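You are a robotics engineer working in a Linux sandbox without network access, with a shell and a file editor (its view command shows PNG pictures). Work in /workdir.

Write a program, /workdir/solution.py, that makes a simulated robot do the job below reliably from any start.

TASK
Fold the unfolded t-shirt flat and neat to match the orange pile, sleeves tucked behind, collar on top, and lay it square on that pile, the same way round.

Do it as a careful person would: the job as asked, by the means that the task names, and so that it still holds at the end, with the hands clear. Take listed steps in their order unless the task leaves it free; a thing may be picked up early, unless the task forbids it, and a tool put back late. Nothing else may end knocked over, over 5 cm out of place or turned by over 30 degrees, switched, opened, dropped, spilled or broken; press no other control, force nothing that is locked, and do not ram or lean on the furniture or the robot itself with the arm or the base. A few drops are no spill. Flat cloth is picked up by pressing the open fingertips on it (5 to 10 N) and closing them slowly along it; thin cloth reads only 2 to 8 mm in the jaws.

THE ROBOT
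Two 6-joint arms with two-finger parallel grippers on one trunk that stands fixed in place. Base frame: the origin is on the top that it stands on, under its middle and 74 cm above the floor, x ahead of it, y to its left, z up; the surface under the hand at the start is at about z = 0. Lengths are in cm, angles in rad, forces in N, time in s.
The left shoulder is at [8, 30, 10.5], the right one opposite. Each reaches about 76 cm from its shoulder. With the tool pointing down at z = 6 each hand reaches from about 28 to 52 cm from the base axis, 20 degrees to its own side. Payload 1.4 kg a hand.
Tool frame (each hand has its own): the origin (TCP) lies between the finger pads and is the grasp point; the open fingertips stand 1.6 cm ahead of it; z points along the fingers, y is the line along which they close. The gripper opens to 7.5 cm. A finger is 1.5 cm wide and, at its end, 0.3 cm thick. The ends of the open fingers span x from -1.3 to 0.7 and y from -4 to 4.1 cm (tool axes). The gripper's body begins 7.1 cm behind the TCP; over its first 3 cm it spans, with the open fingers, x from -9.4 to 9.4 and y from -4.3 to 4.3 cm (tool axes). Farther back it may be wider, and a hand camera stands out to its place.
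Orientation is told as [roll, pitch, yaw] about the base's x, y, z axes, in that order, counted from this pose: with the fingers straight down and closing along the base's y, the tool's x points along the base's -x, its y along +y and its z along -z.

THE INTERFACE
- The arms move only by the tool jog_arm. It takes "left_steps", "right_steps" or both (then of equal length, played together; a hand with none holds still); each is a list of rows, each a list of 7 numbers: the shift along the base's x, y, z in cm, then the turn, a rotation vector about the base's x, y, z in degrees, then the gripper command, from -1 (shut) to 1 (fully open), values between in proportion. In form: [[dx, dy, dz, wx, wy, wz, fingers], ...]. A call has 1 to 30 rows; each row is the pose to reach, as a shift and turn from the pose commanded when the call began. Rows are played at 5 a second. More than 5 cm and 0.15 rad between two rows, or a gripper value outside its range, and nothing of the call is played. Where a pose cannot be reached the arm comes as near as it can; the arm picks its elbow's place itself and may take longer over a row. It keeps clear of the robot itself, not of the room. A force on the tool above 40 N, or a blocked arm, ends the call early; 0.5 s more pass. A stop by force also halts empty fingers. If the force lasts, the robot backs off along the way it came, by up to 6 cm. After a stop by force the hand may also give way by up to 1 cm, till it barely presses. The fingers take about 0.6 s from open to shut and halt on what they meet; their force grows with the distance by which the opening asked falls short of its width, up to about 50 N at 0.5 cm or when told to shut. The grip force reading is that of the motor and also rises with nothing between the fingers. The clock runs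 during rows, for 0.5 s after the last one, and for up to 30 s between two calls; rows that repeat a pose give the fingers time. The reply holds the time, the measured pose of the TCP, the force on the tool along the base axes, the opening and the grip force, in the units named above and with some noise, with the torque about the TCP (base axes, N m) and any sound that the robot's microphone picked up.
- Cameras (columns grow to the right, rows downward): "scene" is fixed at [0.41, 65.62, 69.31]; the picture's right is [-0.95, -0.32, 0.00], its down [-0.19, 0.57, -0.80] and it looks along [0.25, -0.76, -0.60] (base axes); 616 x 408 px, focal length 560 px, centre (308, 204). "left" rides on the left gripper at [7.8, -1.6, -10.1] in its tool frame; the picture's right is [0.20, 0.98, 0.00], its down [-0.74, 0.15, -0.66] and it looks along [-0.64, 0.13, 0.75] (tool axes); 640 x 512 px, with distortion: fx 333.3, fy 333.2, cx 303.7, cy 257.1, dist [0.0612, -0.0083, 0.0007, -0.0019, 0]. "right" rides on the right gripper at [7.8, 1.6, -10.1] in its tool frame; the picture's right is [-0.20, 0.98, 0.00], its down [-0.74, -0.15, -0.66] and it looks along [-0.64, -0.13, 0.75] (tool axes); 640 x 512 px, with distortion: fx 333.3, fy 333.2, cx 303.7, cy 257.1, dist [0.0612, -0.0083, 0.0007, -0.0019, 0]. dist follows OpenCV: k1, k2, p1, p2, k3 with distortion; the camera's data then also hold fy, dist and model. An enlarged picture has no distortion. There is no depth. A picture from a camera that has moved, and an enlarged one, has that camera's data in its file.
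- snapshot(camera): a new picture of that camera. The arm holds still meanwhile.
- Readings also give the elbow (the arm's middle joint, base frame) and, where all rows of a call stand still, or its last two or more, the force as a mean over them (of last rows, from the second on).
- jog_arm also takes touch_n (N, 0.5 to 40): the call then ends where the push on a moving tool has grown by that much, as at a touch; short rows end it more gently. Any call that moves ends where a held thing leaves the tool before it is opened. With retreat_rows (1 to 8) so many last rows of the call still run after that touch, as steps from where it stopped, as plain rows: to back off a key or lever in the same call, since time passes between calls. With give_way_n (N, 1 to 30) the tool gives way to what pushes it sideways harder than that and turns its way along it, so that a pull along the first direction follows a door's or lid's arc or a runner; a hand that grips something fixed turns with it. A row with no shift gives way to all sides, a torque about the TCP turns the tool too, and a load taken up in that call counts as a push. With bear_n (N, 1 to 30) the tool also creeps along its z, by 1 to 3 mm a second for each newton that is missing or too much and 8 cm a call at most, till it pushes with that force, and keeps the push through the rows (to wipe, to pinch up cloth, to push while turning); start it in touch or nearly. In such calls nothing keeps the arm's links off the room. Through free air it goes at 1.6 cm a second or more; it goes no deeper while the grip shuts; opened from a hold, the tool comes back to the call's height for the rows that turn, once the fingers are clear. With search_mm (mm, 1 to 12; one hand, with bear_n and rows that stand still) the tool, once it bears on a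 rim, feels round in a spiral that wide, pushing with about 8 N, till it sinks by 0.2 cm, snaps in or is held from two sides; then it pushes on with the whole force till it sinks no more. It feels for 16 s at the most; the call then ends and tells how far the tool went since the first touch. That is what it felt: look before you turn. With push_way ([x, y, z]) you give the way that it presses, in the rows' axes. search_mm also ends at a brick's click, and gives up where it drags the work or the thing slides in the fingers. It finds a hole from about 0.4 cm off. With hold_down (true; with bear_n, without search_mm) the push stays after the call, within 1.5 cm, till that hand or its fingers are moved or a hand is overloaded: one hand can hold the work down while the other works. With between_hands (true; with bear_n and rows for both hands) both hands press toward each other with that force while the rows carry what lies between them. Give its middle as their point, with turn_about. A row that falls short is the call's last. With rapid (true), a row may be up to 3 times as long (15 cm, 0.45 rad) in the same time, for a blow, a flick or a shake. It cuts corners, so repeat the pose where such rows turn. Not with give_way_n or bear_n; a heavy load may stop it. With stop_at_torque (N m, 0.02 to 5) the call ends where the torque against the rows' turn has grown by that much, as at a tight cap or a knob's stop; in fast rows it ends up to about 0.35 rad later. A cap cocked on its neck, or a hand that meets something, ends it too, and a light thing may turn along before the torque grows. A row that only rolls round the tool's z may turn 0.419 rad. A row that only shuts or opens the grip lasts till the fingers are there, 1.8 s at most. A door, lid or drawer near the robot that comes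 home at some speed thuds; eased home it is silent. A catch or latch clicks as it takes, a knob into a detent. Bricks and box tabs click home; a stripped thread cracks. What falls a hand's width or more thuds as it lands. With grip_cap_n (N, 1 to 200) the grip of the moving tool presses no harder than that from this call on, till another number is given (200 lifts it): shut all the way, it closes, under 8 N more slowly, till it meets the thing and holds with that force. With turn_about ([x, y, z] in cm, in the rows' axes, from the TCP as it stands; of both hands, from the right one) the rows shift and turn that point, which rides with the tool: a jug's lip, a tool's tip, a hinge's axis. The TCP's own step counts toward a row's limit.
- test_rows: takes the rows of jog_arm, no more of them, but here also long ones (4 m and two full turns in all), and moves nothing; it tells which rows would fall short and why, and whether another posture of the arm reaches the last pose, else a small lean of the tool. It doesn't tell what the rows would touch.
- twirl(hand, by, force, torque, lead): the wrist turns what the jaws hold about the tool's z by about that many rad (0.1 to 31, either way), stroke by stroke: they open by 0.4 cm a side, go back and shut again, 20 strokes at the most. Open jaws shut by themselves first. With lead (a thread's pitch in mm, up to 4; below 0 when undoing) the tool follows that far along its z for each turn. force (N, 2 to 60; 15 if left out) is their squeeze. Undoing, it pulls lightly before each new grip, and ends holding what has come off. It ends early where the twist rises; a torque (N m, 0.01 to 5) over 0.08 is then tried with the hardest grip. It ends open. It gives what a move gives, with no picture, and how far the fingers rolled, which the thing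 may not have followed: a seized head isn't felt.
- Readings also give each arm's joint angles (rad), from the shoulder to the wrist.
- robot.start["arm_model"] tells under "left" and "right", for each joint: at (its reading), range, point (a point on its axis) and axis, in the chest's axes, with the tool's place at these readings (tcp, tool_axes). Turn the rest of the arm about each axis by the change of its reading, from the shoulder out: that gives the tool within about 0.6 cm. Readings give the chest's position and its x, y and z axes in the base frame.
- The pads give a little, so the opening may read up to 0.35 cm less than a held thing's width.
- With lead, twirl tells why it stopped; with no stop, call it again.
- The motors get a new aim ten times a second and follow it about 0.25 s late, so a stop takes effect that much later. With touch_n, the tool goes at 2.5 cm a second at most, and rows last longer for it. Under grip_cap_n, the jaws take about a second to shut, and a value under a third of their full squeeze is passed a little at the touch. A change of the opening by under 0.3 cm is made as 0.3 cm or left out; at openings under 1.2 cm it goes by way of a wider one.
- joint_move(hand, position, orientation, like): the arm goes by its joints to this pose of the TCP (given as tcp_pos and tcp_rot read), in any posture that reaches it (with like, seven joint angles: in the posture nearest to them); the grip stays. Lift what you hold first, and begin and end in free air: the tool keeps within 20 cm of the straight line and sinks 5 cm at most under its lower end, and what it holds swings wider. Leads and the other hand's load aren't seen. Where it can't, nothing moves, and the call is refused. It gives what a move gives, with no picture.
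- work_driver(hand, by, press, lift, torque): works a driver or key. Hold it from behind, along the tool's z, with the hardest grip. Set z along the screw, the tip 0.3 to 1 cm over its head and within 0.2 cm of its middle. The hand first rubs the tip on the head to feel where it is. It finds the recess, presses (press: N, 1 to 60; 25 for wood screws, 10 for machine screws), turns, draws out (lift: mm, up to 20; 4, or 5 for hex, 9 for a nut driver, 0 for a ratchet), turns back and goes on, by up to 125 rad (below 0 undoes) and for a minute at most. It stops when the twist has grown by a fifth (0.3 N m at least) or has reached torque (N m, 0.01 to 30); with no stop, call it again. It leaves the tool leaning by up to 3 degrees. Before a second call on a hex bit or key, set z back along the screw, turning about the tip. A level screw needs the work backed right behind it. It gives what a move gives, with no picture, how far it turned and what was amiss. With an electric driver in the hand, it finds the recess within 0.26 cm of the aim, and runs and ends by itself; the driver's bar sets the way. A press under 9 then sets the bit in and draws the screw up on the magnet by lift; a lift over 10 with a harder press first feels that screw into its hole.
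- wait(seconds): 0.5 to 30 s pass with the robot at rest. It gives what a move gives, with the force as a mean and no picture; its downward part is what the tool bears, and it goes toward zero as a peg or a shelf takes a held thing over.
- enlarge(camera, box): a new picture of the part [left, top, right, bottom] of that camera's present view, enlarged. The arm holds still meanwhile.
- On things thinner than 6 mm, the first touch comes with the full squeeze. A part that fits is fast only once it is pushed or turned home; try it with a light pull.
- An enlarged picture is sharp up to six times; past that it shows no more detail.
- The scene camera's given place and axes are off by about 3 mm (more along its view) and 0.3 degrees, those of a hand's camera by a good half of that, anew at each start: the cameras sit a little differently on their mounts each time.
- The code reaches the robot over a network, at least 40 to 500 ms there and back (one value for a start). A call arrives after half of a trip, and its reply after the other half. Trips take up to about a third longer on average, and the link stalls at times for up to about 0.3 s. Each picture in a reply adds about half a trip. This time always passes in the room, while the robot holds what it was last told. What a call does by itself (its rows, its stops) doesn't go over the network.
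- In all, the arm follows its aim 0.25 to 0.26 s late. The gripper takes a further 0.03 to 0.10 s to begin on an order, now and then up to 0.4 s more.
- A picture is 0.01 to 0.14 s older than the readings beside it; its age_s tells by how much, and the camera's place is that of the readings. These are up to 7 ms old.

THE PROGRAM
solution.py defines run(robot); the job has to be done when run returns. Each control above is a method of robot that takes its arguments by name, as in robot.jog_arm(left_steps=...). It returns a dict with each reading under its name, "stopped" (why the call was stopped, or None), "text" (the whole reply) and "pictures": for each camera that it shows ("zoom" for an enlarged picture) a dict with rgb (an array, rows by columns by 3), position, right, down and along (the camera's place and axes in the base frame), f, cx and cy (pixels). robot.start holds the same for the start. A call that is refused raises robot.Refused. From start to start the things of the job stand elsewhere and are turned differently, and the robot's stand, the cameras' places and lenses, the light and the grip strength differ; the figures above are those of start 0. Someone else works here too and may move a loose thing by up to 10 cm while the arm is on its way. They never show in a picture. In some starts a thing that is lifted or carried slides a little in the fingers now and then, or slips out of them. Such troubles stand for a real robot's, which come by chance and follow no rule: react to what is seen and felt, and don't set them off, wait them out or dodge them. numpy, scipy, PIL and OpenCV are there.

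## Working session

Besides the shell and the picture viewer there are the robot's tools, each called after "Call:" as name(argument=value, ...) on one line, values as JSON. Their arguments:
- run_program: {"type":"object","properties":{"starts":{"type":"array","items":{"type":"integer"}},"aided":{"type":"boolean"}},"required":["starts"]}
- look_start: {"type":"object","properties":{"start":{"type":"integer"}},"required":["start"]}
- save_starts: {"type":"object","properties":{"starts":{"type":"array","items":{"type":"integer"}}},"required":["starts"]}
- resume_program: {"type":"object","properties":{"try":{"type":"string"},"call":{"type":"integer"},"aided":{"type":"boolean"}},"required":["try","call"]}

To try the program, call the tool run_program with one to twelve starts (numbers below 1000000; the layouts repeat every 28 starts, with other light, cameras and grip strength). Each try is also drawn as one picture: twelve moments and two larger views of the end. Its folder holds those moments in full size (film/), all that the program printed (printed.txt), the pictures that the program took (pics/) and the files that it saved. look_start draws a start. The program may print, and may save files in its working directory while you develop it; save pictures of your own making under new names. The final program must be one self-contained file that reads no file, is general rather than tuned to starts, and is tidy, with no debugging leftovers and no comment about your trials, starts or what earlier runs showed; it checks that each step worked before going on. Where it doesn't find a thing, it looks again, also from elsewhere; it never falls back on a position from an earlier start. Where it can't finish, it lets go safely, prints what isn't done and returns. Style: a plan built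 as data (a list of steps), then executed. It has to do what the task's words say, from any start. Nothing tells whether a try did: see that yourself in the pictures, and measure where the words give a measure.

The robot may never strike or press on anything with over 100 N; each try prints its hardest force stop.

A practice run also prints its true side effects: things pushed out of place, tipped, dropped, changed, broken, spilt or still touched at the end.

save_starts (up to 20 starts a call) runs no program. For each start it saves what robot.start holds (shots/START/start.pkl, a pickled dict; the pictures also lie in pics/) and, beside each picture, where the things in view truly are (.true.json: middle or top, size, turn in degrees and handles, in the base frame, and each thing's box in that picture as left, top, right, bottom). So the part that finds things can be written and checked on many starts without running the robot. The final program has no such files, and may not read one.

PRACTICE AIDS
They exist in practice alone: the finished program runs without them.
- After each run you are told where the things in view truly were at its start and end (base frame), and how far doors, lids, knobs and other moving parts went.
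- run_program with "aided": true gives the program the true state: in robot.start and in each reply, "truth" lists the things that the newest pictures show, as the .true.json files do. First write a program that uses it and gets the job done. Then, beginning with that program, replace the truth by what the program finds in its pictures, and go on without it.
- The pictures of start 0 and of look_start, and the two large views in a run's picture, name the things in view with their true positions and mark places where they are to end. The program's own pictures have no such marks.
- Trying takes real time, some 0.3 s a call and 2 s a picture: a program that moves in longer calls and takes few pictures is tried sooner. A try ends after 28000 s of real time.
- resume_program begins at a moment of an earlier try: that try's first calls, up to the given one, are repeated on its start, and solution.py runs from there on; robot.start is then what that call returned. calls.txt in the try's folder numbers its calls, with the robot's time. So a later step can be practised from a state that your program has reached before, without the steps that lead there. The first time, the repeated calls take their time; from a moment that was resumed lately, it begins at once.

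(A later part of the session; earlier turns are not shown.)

```bash
cd /workdir && cat src/b_arms.py src/x_dev.py; cat /tmp/e7.py
```

```text
# How much it matters that a hand keeps its x, y and z axes: one from which cloth hangs may spin, or hinge along an edge.
FIRM, LOOSE, HINGED = (0.0, 1.0, 1.0), (0.0, 0.05, 1.0), (2.0, 0.0, 0.3)


class Arms:
    """Plans and plays the moves of both arms, clear of each other and of the room."""

    def __init__(self, robot):
        self.robot, self.last = robot, robot.start
        self.arm = {h: Arm(h) for h in HANDS}
        self.gap = {h: 7.5 for h in HANDS}
        self.walls = (70.0, -44.0)           # largest x, smallest y
        self.room = None                     # tells how far points are from the things that stand on the table
        self.rng = np.random.default_rng(0)

    def joints(self, h):
        j = self.last[h + "_joint angles"]
        return np.array([-SIDE[h] * j[0], j[1], j[3], j[4], SIDE[h] * (j[5] - np.pi / 2), SIDE[h] * j[6]])

    def pose(self, h):
        return self.arm[h].pose(self.joints(h))

    def tip(self, h):
        return self.pose(h)[0]

    def balls(self, h, q=None):
        return self.arm[h].balls(self.joints(h) if q is None else q)[0]

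    def holds(self, h):
        return self.gap[h] == 0 and self.last[h + "_finger_gap"] > 0.1

    def crowding(self, balls, others):
        """By how many cm, summed, each row of balls comes too near the room or the other arm."""
        x, y, z = balls[:, 1:].transpose(2, 0, 1)
        r = RADII[1:]
        short = np.maximum(0, r + 1.2 - z) * ~IS_FINGER[1:] + np.maximum(0, x + r + 1 - self.walls[0])
        short += np.maximum(0, self.walls[1] + r + 1 - y) + np.maximum(0, r + 7 - np.hypot(np.maximum(x, 0), y))
        if self.room:
            air = self.room(balls[:, 1:]) - r + IS_FINGER[1:] * 0.8
            short += 0.3 * np.maximum(0, 2.5 - air) + 2 * np.maximum(0, 1.0 - air)
        own = length(balls[:, WRIST:, None] - balls[:, None, :3]) - RADII[WRIST:, None] - RADII[:3]
        apart = length(balls[:, :, None] - others) - RADII[:, None] - RADII
        return short.sum(1) + np.maximum(0, 1.0 - own.min((1, 2))) + 2 * np.maximum(0, 3.0 - apart.min((1, 2)))

    def solve(self, h, tip, want, others=None, near=None, level=False, stiff=FIRM):
        """Joint angles that bring the finger tips to `tip` with axes like `want`; also their cost and their fault."""
        arm, others = self.arm[h], self.balls(OTHER[h]) if others is None else others
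        if near is None:
            best = Rot.from_matrix(turned(want, UP, -bearing(tip - arm.foot)) @ DOWN).as_euler("YXZ")
        else:
            true = near + arm.error[:6]
            best = np.r_[true[1:4].sum() - np.pi, true[4:]]
        for spread in (0.6, 0.4, 0.2, 0.1, 0.04, 0.015) if near is None else (0.2, 0.1, 0.04, 0.015):
            W = best + np.r_[np.zeros((1, 3)), self.rng.standard_normal((140, 3)) * spread]
            W[:, 1:] = np.clip(W[:, 1:] - arm.error[4:6], Q_LO[4:], Q_HI[4:]) + arm.error[4:6]
            Q, fault = arm.joints_for(tip, W)
            fault += 20 * np.maximum(0, np.maximum(Q_LO - Q, Q - Q_HI)).sum(1)
            balls, R = arm.balls(Q), arm.pose(Q)[1]
            fault += self.crowding(balls, others)
            # A nearly straight elbow, or a wrist right above the shoulder, is hard to steer.
            cost = tip[2] / 15 * np.maximum(0, 0.8 - Q[:, 2]) ** 2
            cost += 0.03 * np.maximum(0, 7 - length(balls[:, WRIST, :2] - arm.foot[:2])) ** 2
            cost += fault + (1 - (R * want).sum(1)) @ stiff
            if level:
                cost += 60 * R[:, 2, 1] ** 2
            if near is not None:
                cost += 0.1 * ((Q - near) ** 2).sum(1)
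            i = int(np.argmin(cost))
            best = W[i]
        return np.clip(Q[i], Q_LO - 0.02, Q_HI + 0.02), cost[i], fault[i]

    def jog(self, rows, **options):
        steps = {h + "_steps": np.array(r, float).tolist() for h, r in rows.items()}
        self.last = self.robot.jog_arm(**steps, **options)

    def rows(self, h, Q):
        """Rows for jog_arm from where the hand is through the joint angles Q, each within the allowed step."""
        tip0, R0 = self.arm[h].read_pose(self.joints(h))
        shift, turn, rows = np.zeros(3), Rot.identity(), []
        for tip, R in zip(*self.arm[h].read_pose(Q)):
            step = tip - tip0 - TIP_AHEAD * (R[:, 2] - R0[:, 2]) - shift
            shift = shift + step * min(1, 4.9 / max(length(step), 1e-9))
            step = (Rot.from_matrix(R @ R0.T) * turn.inv()).as_rotvec()
            turn = Rot.from_rotvec(step * min(1, 0.148 / max(length(step), 1e-9))) * turn
            rows.append([*shift, *turn.as_rotvec(degrees=True), self.gap[h] / 3.75 - 1])
        return rows

    def play(self, paths, speed, hold=0, **options):
        """Moves through rows of joint angles, cut into even steps, at `speed` cm/s at most. False if it was stopped."""
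        ways = {h: np.vstack([self.joints(h), Q]) for h, Q in paths.items()}
        n = len(next(iter(ways.values())))
        along = lambda Q, t: np.stack([np.interp(t, np.arange(n), q) for q in Q.T], 1)
        fine = np.linspace(0, n - 1, 12 * (n - 1) + 1)
        need = np.full(len(fine) - 1, 1e-6)
        for h, Q in ways.items():
            tip, R = self.arm[h].pose(along(Q, fine))
            turn = Rot.from_matrix(R[1:] @ R[:-1].transpose(0, 2, 1)).magnitude()
            need = np.maximum(need, np.maximum(length(np.diff(tip, axis=0)) * 5 / speed, turn / 0.135))
        clock = np.r_[0, np.cumsum(need)]
        times = np.interp(np.linspace(0, clock[-1], int(np.ceil(clock[-1])) + 1)[1:], clock, fine)
        times = np.r_[times, times[-1:].repeat(hold)]
        for part in np.array_split(times, int(np.ceil(len(times) / 30))):
            self.jog({h: self.rows(h, along(Q, part)) for h, Q in ways.items()}, **options)
            if self.last["stopped"]:
                return False
        return True

    def route(self, keys, start=None, stiff=FIRM):
        """Joint angles along straight lines through keys {hand: (tip, axes)}, and the worst fault on the way."""
        q = {h: self.joints(h) for h in HANDS} | (start or {})
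        was = {h: self.arm[h].pose(q[h]) for h in keys[0]}
        paths, worst = {h: [] for h in was}, 0.0
        for key in keys:
            spin = {h: Rot.from_matrix(key[h][1] @ was[h][1].T).as_rotvec() for h in was}
            n = int(max(max(length(key[h][0] - was[h][0]) / 6, length(spin[h]) / 0.4) for h in was)) + 1
            for t in np.arange(1, n + 1) / n:
                for h, (tip, R) in was.items():
                    want = Rot.from_rotvec(spin[h] * t).as_matrix() @ R
                    q[h], _, fault = self.solve(h, tip + t * (key[h][0] - tip), want,
                                                self.balls(OTHER[h], q[OTHER[h]]), q[h], stiff=stiff)
                    paths[h].append(q[h])
                worst = max(worst, fault)
            was = key
        return paths, worst

    def carry(self, keys, speed=15.0, hold=0, stiff=FIRM, **options):
        paths, worst = self.route(keys, stiff=stiff)
        if worst > 4.0:
            raise Trouble("a move would not keep clear")
        if not self.play(paths, speed, hold, **options):
            raise Trouble("a move was stopped: " + str(self.last["stopped"]))
        if any(length(self.tip(h) - self.arm[h].pose(Q[-1])[0]) > 4.0 for h, Q in paths.items()):
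            raise Trouble("a move fell short")

    def reach(self, h, goal, speed=24.0, hold=0):
        """Goes by the joints through free air, by way of one more posture where the direct way is not clear."""
        arm, start, others = self.arm[h], self.joints(h), self.balls(OTHER[h])
        ends = arm.pose(np.array([start, goal]))[0]
        t = np.linspace(0, 1, 9)[1:, None]
        vias = np.r_[np.zeros((1, 6)), self.rng.standard_normal((150, 6)) * [0.4, 0.4, 0.4, 0.4, 0.2, 0.1]]
        vias = np.clip((start + goal) / 2 + vias, Q_LO, Q_HI)
        costs = []
        for via in vias:
            Q = np.r_[start + t * (via - start), via + t * (goal - via)]
            tips = arm.pose(Q)[0]
            floor = np.minimum((ends[:, 2] - 1 + 0.7 * length(tips[:, None, :2] - ends[:, :2])).min(1), TRAVEL_HEIGHT)
            fault = (self.crowding(arm.balls(Q), others) + np.maximum(0, floor - tips[:, 2])).sum()
            costs.append(fault + 3 * (length(via - start) + length(goal - via)))
            if fault == 0 and len(costs) == 1:
                break
        if not self.play({h: [vias[int(np.argmin(costs))], goal]}, speed, hold):
            raise Trouble("the arm was stopped on its way")

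    def go(self, h, tip, close, point=(0.0, 0.0, -1.0), hold=0):
        options = [self.solve(h, np.asarray(tip, float), axes(c, point)) for c in (close, close + 180)]
        self.reach(h, min(options, key=lambda o: o[1])[0], hold=hold)

    def park(self, h):
        self.go(h, (32, 36 * SIDE[h], 22), 90)

    def open(self, hands, gap=3.0):
        self.gap.update({h: gap for h in hands})
        self.jog({h: [[0, 0, 0, 0, 0, 0, gap / 3.75 - 1]] for h in hands})

    def shift(self, hands, by, speed=15.0):
        self.carry([{h: (self.tip(h) + by, self.pose(h)[1]) for h in hands}], speed)

    def let_go(self, hands, up=9.0, gap=3.0):
        self.open(hands, gap)
        self.shift(hands, UP * up, 20.0)

    def release(self):
        """Sets down what the hands hold, opens them, and takes them up and apart, as far as that can be done."""
        holding = [h for h in HANDS if self.holds(h)]
        with self.heedless():
            with suppress(Trouble, self.robot.Refused):
                if holding:
                    self.shift(holding, UP * min(0, TUB_HEIGHT + 2 - min(self.tip(h)[2] for h in holding)))
            for h in HANDS:
                with suppress(Trouble, self.robot.Refused):
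                    self.open([h], 4.0)
                    if self.tip(h)[2] < TRAVEL_HEIGHT:
                        self.shift([h], UP * 9)
        with suppress(Trouble, self.robot.Refused):
            self.park(RIGHT)

    @contextmanager
    def heedless(self):
        """Lets the hands come as near to the things on the table as they are told."""
        room, self.room = self.room, None
        try:
            yield
        finally:
            self.room = room

    def grasp_plan(self, h, tip, close, later=None, others=None, point=-UP):
        """Cost, fault and posture of the best pinch that closes along `close` and can go on to a (place, bearing)."""
        options, spin = [], 0.0
        if later:
            spin = wrap(later[1] - close) - bearing(later[0] - FOOT[h][:2]) + bearing(tip - FOOT[h])
        for c in (close, close + 180):
            q, cost, fault = self.solve(h, tip, axes(c, point), others, level=True)
            options.append((cost + max(0, abs(q[5] + np.radians(spin)) - 1.7), fault, q))
        return min(options, key=lambda o: o[0])

    def pair_plan(self, spots):
        """Postures in which both hands pinch their (place, closing bearing) at once, leaning apart if they are close."""
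        across, plans = at(spots[LEFT][0] - spots[RIGHT][0], 0), []
        for lean in (0.5, 0.3, 0.1, 0.75) if length(across) < 20 else (0.0,):
            q, costs, faults, others = {}, {}, {}, np.full((len(RADII), 3), 500.0)
            for h in (RIGHT, LEFT, RIGHT):
                point = (lean if h == RIGHT else -0.5 * (lean > 0)) * across / length(across) - UP
                costs[h], faults[h], q[h] = self.grasp_plan(h, at(spots[h][0], 1.2), *spots[h][1:], others=others, point=point)
                others = self.balls(h, q[h])
            plans.append((sum(costs.values()) + (lean - 0.5) ** 2, max(faults.values()), q))
            if plans[-1][0] < 0.1:
                break
        return min(plans, key=lambda plan: plan[0])

    def hover(self, postures, gap, height=7.0):
        """Brings open hands down from above to these postures."""
        for h, q in postures.items():
            tip, R = self.arm[h].pose(q)
            self.gap[h] = gap
            self.reach(h, self.solve(h, tip + UP * height, R, near=q)[0])
        self.play({h: [q] for h, q in postures.items()}, 12.0, hold=1)

    def pinch(self, spots, gap=3.5, z=0.0):
        """Pinches cloth at spots {hand: (place, closing bearing)}, pressing on it as the fingers shut."""
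        if len(spots) == 2:
            _, fault, postures = self.pair_plan(spots)
        else:
            (h, spot), = spots.items()
            _, fault, q = self.grasp_plan(h, at(spot[0], z + 1.2), *spot[1:])
            postures = {h: q}
        if fault > 1.5:
            raise Trouble("the place to pinch is out of reach")
        for wider in (0.0, 0.8, 1.6):
            empty = {h: postures[h] for h in HANDS if h in postures and not self.holds(h)}
            self.hover(empty, gap + wider, 3.0 if wider else 7.0)
            self.press_and_shut(list(empty))
            if all(self.holds(h) for h in postures):
                return
            self.open([h for h in postures if not self.holds(h)], gap + wider)
        raise Trouble("the pinch caught nothing")

    def press_and_shut(self, hands, force=7.0):
        steps = [1.0] * 5 + [0.75, 0.5, 0.0]
        rows = {h: [[0, 0, 0, 0, 0, 0, self.gap[h] * s / 3.75 - 1] for s in steps] for h in hands}
        self.jog(rows, bear_n=force, push_way=[0, 0, -1])
        self.gap.update({h: 0 for h in hands})

    def spread_out(self, hands, gap, force=3.0):
        """Undoes a pinch: presses the cloth down, opens the fingers along it, and lifts them."""
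        self.jog({h: [[0, 0, 0, 0, 0, 0, g / 3.75 - 1] for g in [0] * 6 + [gap]] for h in hands},
                 bear_n=force, push_way=[0, 0, -1])
        self.gap.update({h: gap for h in hands})
        self.shift(hands, UP * 9, 12.0)

    def swung(self, h, tip):
        """The finger tips at `tip`, with the axes that the hand has there if its wrist stays as it is."""
        was, R = self.pose(h)
        return tip, turned(R, UP, bearing(tip - FOOT[h]) - bearing(was - FOOT[h]))


TUB_HEIGHT = 7.0
TRAVEL_HEIGHT = 12.0

import time, pickle, traceback
def log(*a):
    with open('log.txt','a') as f: print(*a,file=f)
_jog=Arms.jog
def jog(self,rows,**o):
    t=time.time();t0=self.last['time'];aim={h:np.array(self.last[h+'_tcp_pos'])+r[-1][:3] for h,r in rows.items()}
    _jog(self,rows,**o)
    for h in rows: log(f"t={self.last['time']} real {time.time()-t:.0f}/{self.last['time']-t0:.1f}",h[0],'tip',self.tip(h).round(1),'err',(self.last[h+'_tcp_pos']-aim[h]).round(1),'q',self.joints(h).round(2),'F',self.last[h+'_force'],'gap',self.last[h+'_finger_gap'],self.last[h+'_grip_force'])
    extra=[l for l in self.last['text'].split('\n') if not l.startswith(('left_','right_','time','chest','left joints','right joints','hardest','stops so'))]
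    if extra: log('   >>',extra)
Arms.jog=jog
L_,R_=HANDS
A=lambda *v:np.array(v,float)
TRUTH={};NV=[0]
_snap=Table.snapshot
def snapshot(self,h):
    rb=self.arms.robot
    class W:
        def snapshot(s,camera):
            r=rb.snapshot(camera=camera)
            for t in r.get('truth',[]): TRUTH[t['name']]=t
            return r
    self.arms.robot=W()
    try: p=_snap(self,h)
    finally: self.arms.robot=rb
    if self.grain: log('   align',(p.arm.pose(p.q,p.error)[0]-p.arm.pose(p.q)[0]).round(1),'eye',p.eye.round(0))
    return p
Table.snapshot=snapshot
def keep(tag,view,mask,frame=None,box=None):
    NV[0]+=1;t=TRUTH.get('orange t-shirt',{})
    log('   KEEP',NV[0],tag,{k:t.get(k) for k in ('own_corners','neck','lies_open','top_z')})
    pickle.dump(dict(tag=tag,rgb=cv2.imencode('.png',np.uint8(view.rgb.clip(0,255)))[1],mask=np.packbits(mask),print=np.packbits(view.print),truth=dict(TRUTH),lines=([(frame.outside(PATTERN),(0,255,255))] if frame else [])+([(box.corners()[[0,1,2,3,0]],(0,255,255))] if box else [])),open(f'view{NV[0]:02d}.pkl','wb'))
_mr=Table.map_room
def map_room(self,*m): self._maps=m;_mr(self,*m)
Table.map_room=map_room
def save_state(j):
    T=j.table;pickle.dump(dict(err={h:j.arms.arm[h].error for h in HANDS},grain=(T.grain.total.astype(np.float16),T.grain.count.astype(np.uint8)),maps=[np.packbits(m) for m in T._maps],walls=j.arms.walls,pile=(T.pile.middle,T.pile.heading,T.pile.size)),open('state.pkl','wb'))
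def resumed(robot,state):
    import base64,zlib
    if isinstance(state,dict): state=state[min(state,key=lambda t:abs(t-robot.start.get('time',0)))]
    d=pickle.loads(zlib.decompress(base64.b85decode(state)))
    j=Job(robot);a=j.arms;T=j.table;a.last=robot.wait(seconds=0.5)
    a.gap={h:(0 if a.last[h+'_finger_gap']<1.2 else a.last[h+'_finger_gap']) for h in HANDS}
    for h in HANDS: a.arm[h].error=np.array(d['err'][h])
    G=T.grain=Grain([]);G.count=np.frombuffer(d['known'],np.uint8).reshape(MAP_SHAPE).astype(np.float32);G.total=np.frombuffer(d['mean'],np.int8).reshape(MAP_SHAPE).astype(np.float32)/200;G.mean,G.known=G.total.copy(),G.count.copy()
    T.pile=Box(*d['pile']);T.map_room(*[np.frombuffer(d.get(k,d['free']),np.uint8).reshape(MAP_SHAPE)>0 for k in ('free','above')])
    return j
def zoom(a,box=(290,0,470,170)): a.robot.enlarge(camera='scene',box=list(box))
_cal=calibrate
def calibrate(arms,scenes,pictures):
    out=[]
    for p in scenes+pictures:
        d=dict(p.data);d['png']=cv2.imencode('.png',d.pop('rgb'))[1];k=p.arm.h if p.arm else 'scene';out.append(dict(kind=k,pic=d,q={k:p.q}))
    pickle.dump(out,open('survey.pkl','wb'))
    return _cal(arms,scenes,pictures)
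STEP=['']
_look=Job.look
def look(self,z=0.6,near=None):
    s=_look(self,z,near);keep(STEP[0],s.view,s.mask,s.frame)
    log('   fit',s.frame.middle.round(1),round(s.frame.heading),*[np.round(x,2) for x in (s.neck,s.shoulders,s.sleeves,s.sides,s.hem)],'up',s.face_up,'open',s.is_open,round(area(s.mask)))
    if STEP[0] in('fold_sleeve','fold_hem','lay_flat') and s.is_open|(STEP[0]!='lay_flat'): 
        try: log('   spans',np.array([s.span(l) for l in (6,12.5,14.5,20,26,32,38.5)]).T.round(1).tolist())
        except Trouble: pass
    return s
Job.look=look
_hem=Job.hem_ahead
def hem_ahead(self,strip):
    r=_hem(self,strip);log('   hem',r);return r
Job.hem_ahead=hem_ahead
_fs=Table.find_stack
def find_stack(self,guess,height,apart_from=None):
    v,m=_fs(self,guess,height,apart_from);b=Box.around(m,guess.heading);pr=v.print&m
    if STEP[0]!='find_pile': keep(STEP[0],v,m,box=self.pile if STEP[0]=='square_up' else b)
    log('   stack',b.middle.round(1),round(b.heading),b.size.round(1),'fill',round(area(m&b.cells())/b.size.prod(),2),'print',round(area(pr)),pr.any() and b.inside(GRID[pr].mean(0)).round(1),'rel',self.pile.inside(b.middle).round(1));return v,m
Table.find_stack=find_stack
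_att=attempt
def attempt(job,name,action,*a):
    STEP[0]=action.__name__;log('STEP',STEP[0],a,job.arms.last['time'])
    def act(job,*a):
        try: action(job,*a)
        except Exception as e: log('TROUBLE',STEP[0],repr(e),'line',[f.name for f in traceback.extract_tb(e.__traceback__)][2:]);raise
    r=_att(job,name,act,*a)
    if r and STEP[0]=='survey': save_state(job)
    return r
def steps(j,first,last=None):
    N=[s.action.__name__ for s in PLAN]
    for s in PLAN[N.index(first):(len(N)-N[::-1].index(last) if last else None)]:
        if not attempt(j,s.name,s.action,*s.arguments): return False
    return True
_req=Job.require
def require(self,good,passable,trouble):
    if STEP[0]!='check_strip' or not passable: return _req(self,good,passable,trouble)
    if not good: log('   WOULD REJECT',trouble)
Job.require=require
CUT=760
class Cut(Exception): pass
_att2=attempt
def attempt(job,name,action,*a):
    if job.arms.last['time']>CUT and action.__name__ in('take_out','draw_out','spread','take_back'): raise Cut()
    return _att2(job,name,action,*a)
_run=run
def run(robot):
    try: _run(robot)
    except Cut: print('cut')
```

```bash
cd /workdir && cat src/c_view.py src/a_kin.py
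```

```text
# ------------------------------------------------------------------------------------------------ pictures

CAMERA_AT = np.array([7.8, -1.6, -11.7])    # the left hand's camera from the finger tips, and its right, down and along
CAMERA_AXES = np.array([[0.202, 0.979, 0.0], [-0.738, 0.152, -0.657], [-0.643, 0.133, 0.754]])
# Where the nearly shut left hand hides its own camera's view, in focal lengths from the picture's centre.
FINGERS = np.array([(-0.09, -0.21), (0.09, -0.21), (0.46, 0.24), (0.48, 0.44), (0.68, 0.5), (0.75, 0.9), (-0.75, 0.9),
                    (-0.66, 0.5), (-0.53, 0.3), (-0.45, 0.17)])
LOOKING_GAP = 1.3
CELL, MAP_LO, MAP_SHAPE = 0.2, np.array([-8.0, -66.0]), (410, 850)
GRID = MAP_LO + CELL * np.stack(np.indices(MAP_SHAPE), -1)


def sample(image, xy, order=1):
    """Values of a map of the table at places in cm."""
    return map_coordinates(image, np.moveaxis((xy - MAP_LO) / CELL, -1, 0), order=order, mode="nearest")


def blur(image, cm):
    return cv2.GaussianBlur(image.astype(np.float32), (0, 0), cm / CELL)


def depth(mask):
    """How far each cell lies inside the mask, in cm."""
    return cv2.distanceTransform(mask.astype(np.uint8), cv2.DIST_L2, 5) * CELL


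def grown(mask, cm):
    return depth(~mask) <= cm if cm > 0 else depth(mask) > -cm


def blobs(mask, least):
    """The connected parts of a mask with at least that many square cm, largest first."""
    _, labels, stats, _ = cv2.connectedComponentsWithStats(mask.astype(np.uint8))
    order = 1 + np.argsort(-stats[1:, 4])
    return [labels == i for i in order if stats[i, 4] * CELL ** 2 >= least]


class Picture:
    """A picture, its colours sorted into table, orange cloth and the rest, and the place of its camera."""

    def __init__(self, data, arm=None, q=None):
        self.data, self.arm, self.q = data, arm, q
        self.rgb = cv2.GaussianBlur(data["rgb"].astype(np.float32), (0, 0), 0.8) + 2
        red, yellow = (np.log(self.rgb[..., i] / self.rgb[..., i + 1]) for i in (0, 1))
        light = self.rgb[..., 0]
        woody = (np.abs(red - 0.22) < 0.14) & (np.abs(yellow - 0.37) < 0.13) & (light > 70)
        hue = [np.median(c[woody]) for c in (red, yellow, light)] if woody.sum() > 3000 else (0.22, 0.36, 160.0)
        self.wood = (np.abs(red - hue[0]) < 0.09) & (np.abs(yellow - hue[1] - 0.03) < 0.12) & (light > 0.5 * hue[2])
        self.orange = np.clip(0.5 + (red - hue[0] - 0.2) / 0.4, 0, 1) * (yellow > 0.12 + 0.3 * red) * (light > 35)
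        self.clear = np.ones(light.shape, np.uint8)
        if arm:
            cv2.fillPoly(self.clear, [np.int32((FINGERS * [SIDE[arm.h], 1]) * data["f"] + [data["cx"], data["cy"]])], 0)
        self.light = np.log(self.rgb.mean(2))
        self.place(arm.error if arm else np.zeros(6))

    def placings(self, errors):
        """The camera's place and axes for rows of errors: of the arm that carries it, or else of its mount."""
        eye, read = self.data["position"], np.array([self.data[k] for k in ("right", "down", "along")])
        if not self.arm:
            return eye + errors[:, 3:], read @ Rot.from_rotvec(errors[:, :3]).as_matrix()
        tip, R = self.arm.read_pose(self.q)
        tips, turn = self.arm.pose(self.q, errors)
        return tips + turn @ (R.T @ (eye - tip)), read @ R @ turn.transpose(0, 2, 1)

    def place(self, error):
        self.error = error
        self.eye, self.axes = (a[0] for a in self.placings(error[None]))

    def hide(self, balls, radii):
        """Marks the parts of the picture that these balls of the arms hide."""
        for u, v, ahead, r in zip(*self.pixels(balls), (balls - self.eye) @ self.axes[2], radii):
            if ahead > 2 * r and u != -9:
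                cv2.circle(self.clear, (int(u), int(v)), int(self.data["f"] * (r + 1.5) / ahead), 0, -1)

    def rays(self, xy):
        return (np.c_[xy, np.zeros(len(xy))] - self.eye) @ self.axes.T

    def landings(self, rays, errors):
        """Where rays of the camera meet the table, for each row of errors."""
        eye, frame = self.placings(errors)
        d = rays @ frame
        return eye[:, None, :2] - d[..., :2] * eye[:, None, 2:] / np.minimum(d[..., 2:], -1)

    def pixels(self, points):
        d = (points - self.eye).astype(np.float32) @ self.axes.T.astype(np.float32)
        x, y = (d[..., i] / np.maximum(d[..., 2], 1e-2) for i in (0, 1))
        k1, k2, p1, p2, _ = map(float, self.data.get("dist", np.zeros(5)))
        r = np.minimum(x * x + y * y, 3)
        s = 1 + r * (k1 + k2 * r)
        u = self.data["cx"] + self.data["f"] * (x * s + 2 * p1 * x * y + p2 * (r + 2 * x * x))
        v = self.data["cy"] + self.data.get("fy", self.data["f"]) * (y * s + 2 * p2 * x * y + p1 * (r + 2 * y * y))
        return np.where(r < 3, u, -9).astype(np.float32), np.where(r < 3, v, -9).astype(np.float32)

    def from_above(self, *layers, z=0.0):
        """The layers as maps of the level plane at height z."""
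        u, v = self.pixels(np.dstack([GRID, np.full(MAP_SHAPE, z)]))
        return [cv2.remap(layer.astype(np.float32), u, v, cv2.INTER_LINEAR) for layer in layers]

    def grain(self):
        """The grain of the wood as a map, and where it shows."""
        light, wood = self.from_above(self.light, self.wood)
        wood = grown(wood > 0.9, -0.6) & (length(GRID - self.eye[:2]) < 2.2 * self.eye[2])
        fine, broad = (blur(light * wood, cm) / (blur(wood, cm) + 1e-6) for cm in (0.2, 0.9))
        wood = grown(wood, -0.5)
        return np.clip(fine - broad, -0.06, 0.06) * wood, wood

    @cached_property
    def spots(self):
        """Rays to spots of bare table, in no order, and the grain there."""
        grain, wood = self.grain()
        some = np.random.default_rng(0).permutation(np.count_nonzero(wood))[::5]
        return self.rays(GRID[wood][some]), grain[wood][some]


class Grain:
    """A map of the table's grain. Laying a hand's pictures onto it tells where that hand truly is."""

    def __init__(self, pictures):
        self.total, self.count = np.zeros(MAP_SHAPE, np.float32), np.zeros(MAP_SHAPE, np.float32)
        self.rng = np.random.default_rng(1)
        for picture in pictures:
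            self.add(picture)

    def add(self, picture):
        grain, wood = picture.grain()
        self.total += grain
        self.count += wood
        self.mean, self.known = self.total / np.maximum(self.count, 1), np.minimum(self.count, 1)

    def overlap(self, picture):
        rays, grain = picture.spots
        inside = sample(self.known, picture.landings(rays, picture.error[None])[0], 0) > 0
        return rays[inside], grain[inside]

    def fit(self, pictures, around, spread, tries):
        """The error of the arm, within `spread` of `around`, that lays the pictures best; also how well."""
        spots = [(p, *self.overlap(p)) for p in pictures]
        spots = [s for s in spots if len(s[1]) > 500]
        if not spots:
            return around, 0.0

        def compare(x, n, order=1):
            n //= len(spots)
            places = np.concatenate([p.landings(rays[:n], around + x @ spread) for p, rays, _ in spots], 1)
            seen = np.concatenate([grain[:n] for _, _, grain in spots])
            return sample(self.mean, places, order), seen * sample(self.known, places, order)

        def likeness(x, n, order=1):
            a, b = compare(x, n, order)
            return (a * b).sum(1) / np.sqrt((a * a).sum(1) * (b * b).sum(1) + 1e-9)

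        def misfit(x):
            return np.c_[np.subtract(*compare(x, 3000)) / 0.04, x]

        guesses = np.r_[np.zeros((1, len(spread))), self.rng.standard_normal((tries, len(spread)))]
        rough = np.concatenate([likeness(g, 700, 0) for g in np.array_split(guesses, 1 + tries // 500)])
        fits = np.array([descend(misfit, g) for g in guesses[np.argsort(-rough)[:1 + tries // 500]]])
        scores = likeness(fits, 3000)
        return around + fits[np.argmax(scores)] @ spread, float(scores.max())

    def align(self, picture, wide=1.0):
        """Corrects the place of one picture; False if it does not lie well on the map."""
        picture.place(picture.arm.error)
        error, score = self.fit([picture], picture.arm.error, POSTURE_ERROR * wide, int(300 * wide ** 2))
        if score > 0.8:
            picture.place(error)
        return score > 0.8


POSTURE_ERROR = np.diag([0.004, 0.004, 0.005, 0.008, 0.008, 0.008, 0.25, 0.25, 0.25, 0, 0, 0])[:9]
MOUNT_ERROR = np.array([0.005, 0.005, 0.005, 0.4, 0.4, 0.4])


def descend(misfit, x, rounds=8):
    """Least squares by Gauss-Newton steps; `misfit` takes rows of unknowns."""
    for _ in range(rounds):
        r = misfit(x + np.r_[np.zeros((1, len(x))), 0.02 * np.eye(len(x))])
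        J = (r[1:] - r[0]) / 0.02
        x = x - np.linalg.solve(J @ J.T, J @ r[0])
    return x


def arm_error_spread(arm):
    """How the errors of an arm are spread: several degrees at the wrist, but under a cm at the finger tips."""
    q = np.array([0, 0.6, 1.3, 1.24, 0, 0])
    sizes = np.r_[np.radians([1.2, 1.4, 1.4, 3.0, 2.4, 3.2]), 0.25, 0.2, 0.25, 0.5, 0.35, 0.35]
    moves = (arm.pose(q, np.diag(sizes) * 0.01)[0] - arm.read_pose(q)[0]) / 0.01 / [1.0, 0.6, 0.6]
    return np.linalg.cholesky(np.linalg.inv(np.eye(ERRORS) + moves @ moves.T)).T * sizes


def calibrate(arms, scenes, pictures):
    """Finds the errors of both arms and of the scene camera from pictures of the table. Returns the grain's map."""
    spread, grain = arm_error_spread(arms[0]), Grain(scenes)
    own = {arm: slice(6 + i * ERRORS, 6 + (i + 1) * ERRORS) for i, arm in enumerate(arms)}
    for arm in arms:
        taken = [p for p in pictures if p.arm is arm]
        seeds = [np.zeros(ERRORS)] + [grain.fit([p], np.zeros(ERRORS), spread, 1500)[0] for p in taken]
        arm.error = max((grain.fit(taken, seed, 0.5 * spread, 1000) for seed in seeds), key=lambda fit: fit[1])[0]
    for wide in (2.0, 1.5, 1.0):
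        ties = [(p, grain.overlap(p)[0][:40]) for p in pictures if grain.align(p, wide)]
        if min(sum(p.arm is arm for p, _ in ties) for arm in arms) < 2:
            raise Trouble("the hands' pictures do not match the scene camera's")
        ties = [(p, rays, scenes[0].rays(p.landings(rays, p.error[None])[0])) for p, rays in ties]

        def misfit(x):
            apart = [p.landings(rays, x[:, own[p.arm]] @ spread)
                     - scenes[0].landings(seen, x[:, :6] * MOUNT_ERROR) for p, rays, seen in ties]
            apart = [d.reshape(len(x), -1) / max(0.5, 1.6 * np.sqrt(np.mean(d[0] ** 2))) for d in apart]
            return np.concatenate(apart + [x], 1)

        x = descend(misfit, np.zeros(6 + 2 * ERRORS))
        for arm in arms:
            arm.error = x[own[arm]] @ spread
        for scene in scenes:
            scene.place(x[:6] * MOUNT_ERROR)
        grain = Grain(scenes)
    for picture in sorted(pictures, key=lambda p: -len(grain.overlap(p)[0])):
        if grain.align(picture) or len(grain.overlap(picture)[0]) <= 500:
            grain.add(picture)
    return grain


def view_posture(arms, h, places, side=None):
    """A posture from which the hand's camera sees as many of the places on the table as steeply as may be."""
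    arm, others, mirror = arms.arm[h], arms.balls(OTHER[h]), np.array([1, SIDE[h], 1])
    points = np.c_[places, np.zeros(len(places))][arms.rng.permutation(len(places))[:80]]
    window = np.zeros((200, 200), np.uint8)
    window[27:173, 13:187] = 1
    cv2.fillPoly(window, [np.int32(100 + 100 * FINGERS * mirror[1::-1])], 0)
    window = 1 / (1 + np.exp(-(depth(window > 0) - depth(window == 0)) / CELL / 2 + 2))
    found = []
    for sign in (1, 0, -1) if side is None else (side,):
        mean = np.array([np.radians(bearing(places.mean(0) - arm.foot[:2])), 0, 1.3, 1.4, -0.4 * sign, 1.5 * sign])
        spread = np.array([0.5, 0.3, 0.4, 0.2, 0.4, 0.4])
        for _ in range(10):
            Q = np.clip(mean + spread * arms.rng.standard_normal((300, 6)), Q_LO + 0.02, Q_HI - 0.02)
            Q[:, 1] = np.maximum(Q[:, 1], -0.35)
            tip, R = arm.pose(Q)
            rays = points - (tip + R @ (CAMERA_AT * mirror))[:, None]
            d = rays @ R @ (CAMERA_AXES * mirror).T
            u, v = np.clip(100 + 100 * d[..., :2] / np.maximum(d[..., 2:], 1), 0, 199).astype(int).transpose(2, 0, 1)
            slant = length(rays[..., :2]) / np.maximum(-rays[..., 2], 1)
            cost = -100 * (window[v, u] * np.exp(-0.5 * slant ** 2)).mean(1) + 0.5 * length(Q - arms.joints(h))
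            cost += 5 * (np.maximum(0, 18 - tip[:, 2]) + arms.crowding(arm.balls(Q), others))
            order = np.argsort(cost)[:25]
            mean, spread = Q[order].mean(0), Q[order].std(0) * 1.3 + 1e-3
        found.append((cost[order[0]], Q[order[0]]))
    return min(found, key=lambda f: f[0])[1]
"""Folds the crumpled t-shirt and lays it on the orange pile."""
from collections import namedtuple
from contextlib import contextmanager, suppress
from functools import cached_property

import cv2
import numpy as np
from scipy.ndimage import binary_fill_holes, map_coordinates
from scipy.optimize import least_squares
from scipy.spatial import cKDTree
from scipy.spatial.transform import Rotation as Rot


class Trouble(Exception):
    """A step did not work."""


def unit(deg):
    return np.array([np.cos(np.radians(deg)), np.sin(np.radians(deg))])


def bearing(v):
    return float(np.degrees(np.arctan2(v[1], v[0])))


def wrap(deg, period=360.0):
    return (deg + period / 2) % period - period / 2


def length(v):
    return np.linalg.norm(v, axis=-1)


def at(xy, z):
    return np.array([xy[0], xy[1], z], float)


def spun(points, deg):
    c, s = unit(deg)
    return np.asarray(points, float) @ np.array([[c, s], [-s, c]])


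def axes(close, point=(0.0, 0.0, -1.0)):
    """Tool axes with the fingers along `point`, closing as nearly as may be along the bearing `close`."""
    z = np.asarray(point, float) / length(point)
    y = at(unit(close), 0)
    y = y - z * (y @ z)
    y /= length(y)
    return np.c_[np.cross(y, z), y, z]


def turned(R, about, deg):
    return Rot.from_rotvec(np.asarray(about, float) * deg, degrees=True).as_matrix() @ R


# ------------------------------------------------------------------------------------------------ the arms

LEFT, RIGHT = "left", "right"
HANDS = (LEFT, RIGHT)
OTHER = {LEFT: RIGHT, RIGHT: LEFT}
SIDE = {LEFT: 1.0, RIGHT: -1.0}
FOOT = {h: np.array([6.0, 30.0 * SIDE[h], 10.5]) for h in HANDS}
UP = np.array([0.0, 0.0, 1.0])
DOWN = np.diag([-1.0, 1.0, -1.0])
LINKS, CRANK = np.array([26.4, 25.22, 7.4]), 0.24
TIP = np.array([4.4, 0.0, 18.23])           # the finger tips from the wrist, in tool axes
TIP_AHEAD = 1.6                             # the finger tips from the TCP
ERRORS = 12                                 # how many errors of an arm are calibrated
Q_LO = np.array([-2.51, -1.49, 0.16, -1.42, -1.47, -1.99])     # the joints' ranges, less a margin
Q_HI = np.array([2.51, 2.01, 2.93, 1.42, 1.47, 1.99])
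# Balls (x, y, z, radius) that fill the left hand, from the finger tips in tool axes; the right one is its mirror image.
HAND_BALLS = np.array([[-4.4, 0, -18.2, 3.6], [-4.4, 0, -13.5, 3.4], [-7.5, 3, -9.5, 2.6], [-7.5, -3, -9.5, 2.6],
                       [-2, 3, -9.2, 2.6], [-2, -3, -9.2, 2.6], [4, -0.8, -12.2, 1.6], [8.5, -1.7, -12.3, 2.1],
                       [-1.2, 2.6, -6.2, 2.0], [-1.2, -2.6, -6.2, 2.0], [-0.6, 2.0, -3.3, 1.4], [-0.6, -2.0, -3.3, 1.4],
                       [-0.3, 1.6, -0.9, 0.9], [-0.3, -1.6, -0.9, 0.9]])
RADII = np.r_[4.5, 4.0, 4.0, 5.0, 5.0, 4.0, 4.0, 4.0, 3.9, HAND_BALLS[:, 3]]
WRIST = len(RADII) - len(HAND_BALLS)
IS_FINGER = np.arange(len(RADII)) >= len(RADII) - 6


def wrist_axes(W):
    """Tool axes in the arm's own plane for rows of (pitch, roll, spin)."""
    return Rot.from_euler("YXZ", W).as_matrix() @ DOWN


class Arm:
    """One arm's kinematics. `error` holds by how much its six joints are misread, and shifts of its hand and foot."""

    def __init__(self, h):
        self.h, self.foot, self.error = h, FOOT[h], np.zeros(ERRORS)

    def chain(self, Q):
        """Shoulder, elbow and both wrist joints; the slopes of the links; the turn of the arm's plane."""
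        slope = np.c_[Q[:, 1], Q[:, 1] + Q[:, 2] - CRANK, Q[:, 1:4].sum(1)]
        plane = Rot.from_euler("z", Q[:, :1]).as_matrix()
        out = plane[:, None, :, 0]
        limbs = (np.sin(slope)[..., None] * out + np.cos(slope)[..., None] * UP) * LINKS[:, None]
        return self.foot + np.cumsum(np.concatenate([2 * out, limbs], 1), 1), slope, plane

    def pose(self, Q, error=None):
        """The true finger tips and tool axes for joint readings, or for rows of readings or of errors."""
        error = self.error if error is None else error
        true = Q + error[..., :6]
        rows = np.atleast_2d(true)
        joints, slope, plane = self.chain(rows)
        R = plane @ wrist_axes(np.c_[slope[:, 2] - np.pi, rows[:, 4:]])
        tip = joints[:, 3] + R @ TIP + (plane @ error[..., 6:9, None])[..., 0] + error[..., 9:]
        return (tip, R) if true.ndim == 2 else (tip[0], R[0])

    def read_pose(self, Q):
        return self.pose(Q, np.zeros(ERRORS))

    def balls(self, Q):
        """The middles of balls that fill the arm and its hand, for rows of joint readings."""
        Q = np.atleast_2d(Q)
        joints, slope, plane = self.chain(Q + self.error[:6])
        shoulder, elbow, fore, wrist = joints.transpose(1, 0, 2)
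        toward = lambda angle: np.sin(angle)[:, None] * plane[:, :, 0] + np.cos(angle)[:, None] * UP
        crank = elbow + 6.0 * toward(slope[:, 1] - 1.33)
        arm = [shoulder, (2 * shoulder + elbow) / 3, (shoulder + 2 * elbow) / 3, elbow, (2 * crank + elbow) / 3,
               (2 * crank + fore) / 3, (crank + 2 * fore) / 3, fore, wrist + 6.0 * toward(slope[:, 2] - np.pi / 2)]
        tip, R = self.pose(Q)
        hand = tip[:, None] + (HAND_BALLS[:, :3] * [1, SIDE[self.h], 1]) @ R.transpose(0, 2, 1)
        return np.concatenate([np.stack(arm, 1), hand], 1)

    def joints_for(self, tip, W):
        """Joint readings that put the finger tips at `tip` for rows of wrist angles, and by how much they fall short."""
        offset = wrist_axes(W) @ TIP + self.error[6:9]
        d = tip - self.foot - self.error[9:]
        far = np.hypot(d[0], d[1])
        aside = np.arcsin(np.clip(offset[:, 1] / far, -1, 1))
        last = W[:, 0] + np.pi
        r = far * np.cos(aside) - offset[:, 0] - 2.0 - LINKS[2] * np.sin(last)
        z = d[2] - offset[:, 2] - LINKS[2] * np.cos(last)
        c = np.clip((r * r + z * z - LINKS[0] ** 2 - LINKS[1] ** 2) / (2 * LINKS[0] * LINKS[1]), -1, 1)
        bend = np.arccos(c)
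        lift = np.arctan2(r, z) - np.arctan2(LINKS[1] * np.sin(bend), LINKS[0] + LINKS[1] * c)
        Q = np.c_[np.arctan2(d[1], d[0]) - aside, lift, bend + CRANK, last - lift - bend - CRANK, W[:, 1:]]
        short = np.maximum(0, np.hypot(r, z) + 0.6 - LINKS[0] - LINKS[1]) + np.maximum(0, np.abs(offset[:, 1]) + 1 - far)
        return Q - self.error[:6], short
```

```bash
cd /workdir && cat /tmp/a6.py /tmp/b3.py /tmp/a7.py; python /tmp/b3.py 057 | cut -c1-220 | head -80
```

```text
import sys,re,glob;sys.path.insert(0,'/workdir/dev')
from kv import *
R=sys.argv[1]
for r in sorted(glob.glob(f'/workdir/runs/{R}_start*')):
    fits=[l for l in open(r+'/log.txt') if l.startswith(('   fit','   KEEP'))]
    F={}
    for a,b in zip(fits,fits[1:]):
        if 'KEEP' in a and 'fit' in b[:7]: F[int(a.split()[1])]=b
    D=[load(f) for f in sorted(glob.glob(r+'/view*.pkl'))];out=r[-2:]+': '
    for i,d in enumerate(D):
        e=outline(d['mask']);t=d['truth'].get('orange t-shirt')
        if not t: continue
        C=np.array(t['own_corners']+[t['neck']])[:,:2]
        if d['tag']=='draw_out':
            if i and D[i-1]['tag'] in('spread','lay_flat','check_pack'): continue
            p=e[np.argmax(length(e-e.mean(0)))];q=e[np.argmax(length(e-p))];p=e[np.argmax(length(e-q))]
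            ends=''.join('HhSsN'[np.argmin(length(C-x))] if length(C-x).min()<5 else '.' for x in sorted((p,q),key=lambda x:-x[1]))
            out+=f'{ends}{length(p-q):.0f} '
        elif d['tag']=='spread':
            l=F[i+1];v=[[float(x) for x in g.split()] for g in re.findall(r'\[(.*?)\]',l)]
            out+=f"=> [{i+1}] {'OPEN' if 'open True' in l else 'no'}{'/up' if 'up True' in l else ''} n{min(v[1]):.2f} sh{min(v[2]):.2f} sl{max(v[3]):.2f} {l.split()[-1]}\n    "
        elif d['tag']=='lay_flat': out+='FLAT '
    print(out.rstrip())
import sys,re,glob;sys.path.insert(0,'/workdir/dev')
from kv import *
class V:pass
for R in sys.argv[1:]:
  for r in sorted(glob.glob(f'/workdir/runs/{R}_start*')):
    L=open(r+'/log.txt').read().split('\n')
    for a,b in zip(L,L[1:]):
        if 'KEEP' in a and ' lay_flat' in a:
            n=int(a.split()[1]);d=load(f'{r}/view{n:02d}.pkl');m=re.match(r'   fit \[(.*?)\] (\S+)',b);F=Box([float(x) for x in m.group(1).split()],float(m.group(2)),(0,0))
            v=V();v.print=d['print'] if d['print'].shape==MAP_SHAPE else np.unpackbits(d['print'])[:np.prod(MAP_SHAPE)].reshape(MAP_SHAPE)>0
            s=Shirt(v,d['mask'],F);body=filled(s.frame.outside(PATTERN))&(s.frame.inside(GRID)[...,0]>19)
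            print(r[-12:],n,b[6:],'missing',round(area(body&~grown(s.mask,2.))),'sleeve',s.span(13).round(1),s.span(15).round(1),re.search(r"'lies_open': ([\d.]+)",a).group(1))
import sys;sys.path.insert(0,'/workdir/dev')
from kv import *
I=[];N=[]
for a in sys.argv[3:]:
    r,s,k=a.split(':')
    for i in map(int,k.split(',')):
        d=load(f'/workdir/runs/{r}_start{s}/view{i:02d}.pkl')
        c=GRID[d['mask']];m=(c.min(0)+c.max(0))/2
        g=d['rgb'].astype(np.float32);g=g*200/np.percentile(g[d['mask']][:,0],90);d['rgb']=np.uint8((g+.8*(g-blur(g,1.2))).clip(0,255))
        x=np.clip(m[0],15,50);I.append(draw(d,True,(x-23,x+23,m[1]-29,m[1]+29)));N.append(d['name'][4:]+' '+d['tag'])
sheet(I,int(sys.argv[1]),int(sys.argv[2]),labels=N)
057_start112 6  [23.  30.1] -8 [0.98 0.98] [0.98 0.96] [0.57 0.24] [0.05 0.  ] [0.4  0.01] up False open True 1068 missing 144 sleeve [-11.7  21.8] [-12.   20.7] 0.72
057_start112 10  [23.2 31.3] -10 [0.99 1.  ] [0.93 0.99] [0.59 0.78] [0.74 0.78] [0.83 0.86] up False open True 1365 missing 0 sleeve [-23.   19.9] [-21.7  19.1] 0.92
057_start114 10  [21.9 28.6] -27 [0.99 1.  ] [0.88 0.91] [0.55 0.04] [0.79 0.18] [0.41 0.  ] up True open True 1195 missing 64 sleeve [-12.4  21.9] [-12.1  20.9] 0.79
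057_start114 17  [21.7 30.2] -32 [1. 1.] [0.99 0.89] [0.63 0.6 ] [0.96 0.98] [0.61 0.76] up False open True 1413 missing 0 sleeve [-21.4  21.3] [-19.7  21. ] 0.95
057_start117 18  [21.8 18.9] -35 [0.78 0.98] [0.71 0.26] [0.2  0.42] [0.59 0.6 ] [0.   0.12] up False open False 1233 missing 60 sleeve [-22.4  13.8] [-21.   13.8] 0.83
057_start119 9  [27.4 35.7] -43 [0.94 0.91] [0.96 0.68] [0.23 0.7 ] [0.24 0.93] [0.33 0.75] up False open True 1309 missing 12 sleeve [-23.7  18. ] [-22.4  17.6] 0.87
057_start119 10  [20.7 28.9] -30 [0.96 0.98] [0.85 0.86] [0.48 0.64] [0.92 0.9 ] [0.88 0.86] up False open True 1386 missing 0 sleeve [-22.5  21.1] [-21.3  20.3] 0.94
057_start122 6  [30.  33.5] -4 [0.96 0.97] [0.5  0.72] [0.22 0.  ] [0.42 0.  ] [0. 0.] up False open False 638 missing 575 sleeve [-8.5 14.2] [-6.7 14.3] 0.44
057_start122 10  [23.3 31. ] -15 [0.99 0.62] [0.99 0.54] [0.72 0.08] [0.94 0.  ] [0.55 0.  ] up False open False 943 missing 244 sleeve [-7.3 22.1] [-6.  21.2] 0.64
057_start122 20  [22.5 29.7] -8 [0.99 0.99] [0.95 0.97] [0.34 0.47] [0.75 0.93] [0.69 0.7 ] up False open True 1370 missing 1 sleeve [-20.8  21.3] [-20.1  20.2] 0.9
057_start125 12  [21.5 29.2] -27 [0.98 0.98] [0.98 0.93] [0.38 0.25] [0.91 0.78] [0.85 0.41] up False open True 1303 missing 4 sleeve [-18.6  20.3] [-18.9  20.4] 0.86
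057_start129 6  [22.5 29.8] -31 [0.98 0.94] [0.24 0.84] [0.38 0.  ] [0.66 0.  ] [0. 0.] up False open False 693 missing 541 sleeve [-7.  23.2] [-5.4 19.3] 0.47
057_start129 10  [25.4 26.8] -31 [0.93 0.98] [0.36 0.18] [0.3  0.13] [0.03 0.3 ] [0. 0.] up True open False 1206 missing 255 sleeve [-17.1  22.7] [-15.9  22.6] 0.8
057_start133 5  [21.5 34.2] -18 [0.99 0.99] [0.82 0.92] [0.26 0.7 ] [0.83 0.9 ] [0.46 0.82] up False open True 1353 missing 1 sleeve [-23.2  17.8] [-21.7  17.3] 0.89
057_start133 19  [19.8 33.6] -15 [0.99 0.98] [0.8  0.87] [0.63 0.73] [0.63 0.91] [0.72 0.83] up False open True 1396 missing 3 sleeve [-23.4  22.4] [-21.4  20.3] 0.92
057_start134 10  [19.4 34.1] -16 [1. 1.] [0.84 0.98] [0.6  0.25] [0.78 0.82] [0.78 0.85] up False open True 1360 missing 0 sleeve [-19.   22.1] [-19.9  21.4] 0.9
057_start137 5  [23.7 28.9] -12 [0.98 0.99] [0.96 0.93] [0.34 0.46] [0.68 0.75] [0.72 0.84] up False open True 1344 missing 0 sleeve [-21.9  19.2] [-19.3  19.4] 0.89
057_start137 16  [31.5 21.8] -5 [1.   0.92] [0.93 0.12] [0.09 0.01] [0.24 0.  ] [0. 0.] up False open False 775 missing 449 sleeve [-6.9 18.2] [-7.1 18. ] 0.52
057_start138 9  [21.6 30.8] -30 [1.   0.95] [0.94 0.94] [0.38 0.44] [0.95 0.02] [0.85 0.16] up False open True 1255 missing 35 sleeve [-21.   19.6] [-20.1  18.6] 0.85
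057_start138 10  [20.6 30. ] -29 [0.99 1.  ] [0.98 0.94] [0.42 0.47] [0.95 0.72] [0.83 0.88] up False open True 1336 missing 0 sleeve [-21.6  20. ] [-18.5  19.8] 0.9
057_start139 5  [23.2 29.5] -12 [0.99 0.97] [0.87 0.93] [0.48 0.64] [0.63 0.95] [0.86 0.74] up False open True 1381 missing 0 sleeve [-21.5  21.4] [-20.7  19.2] 0.92
```

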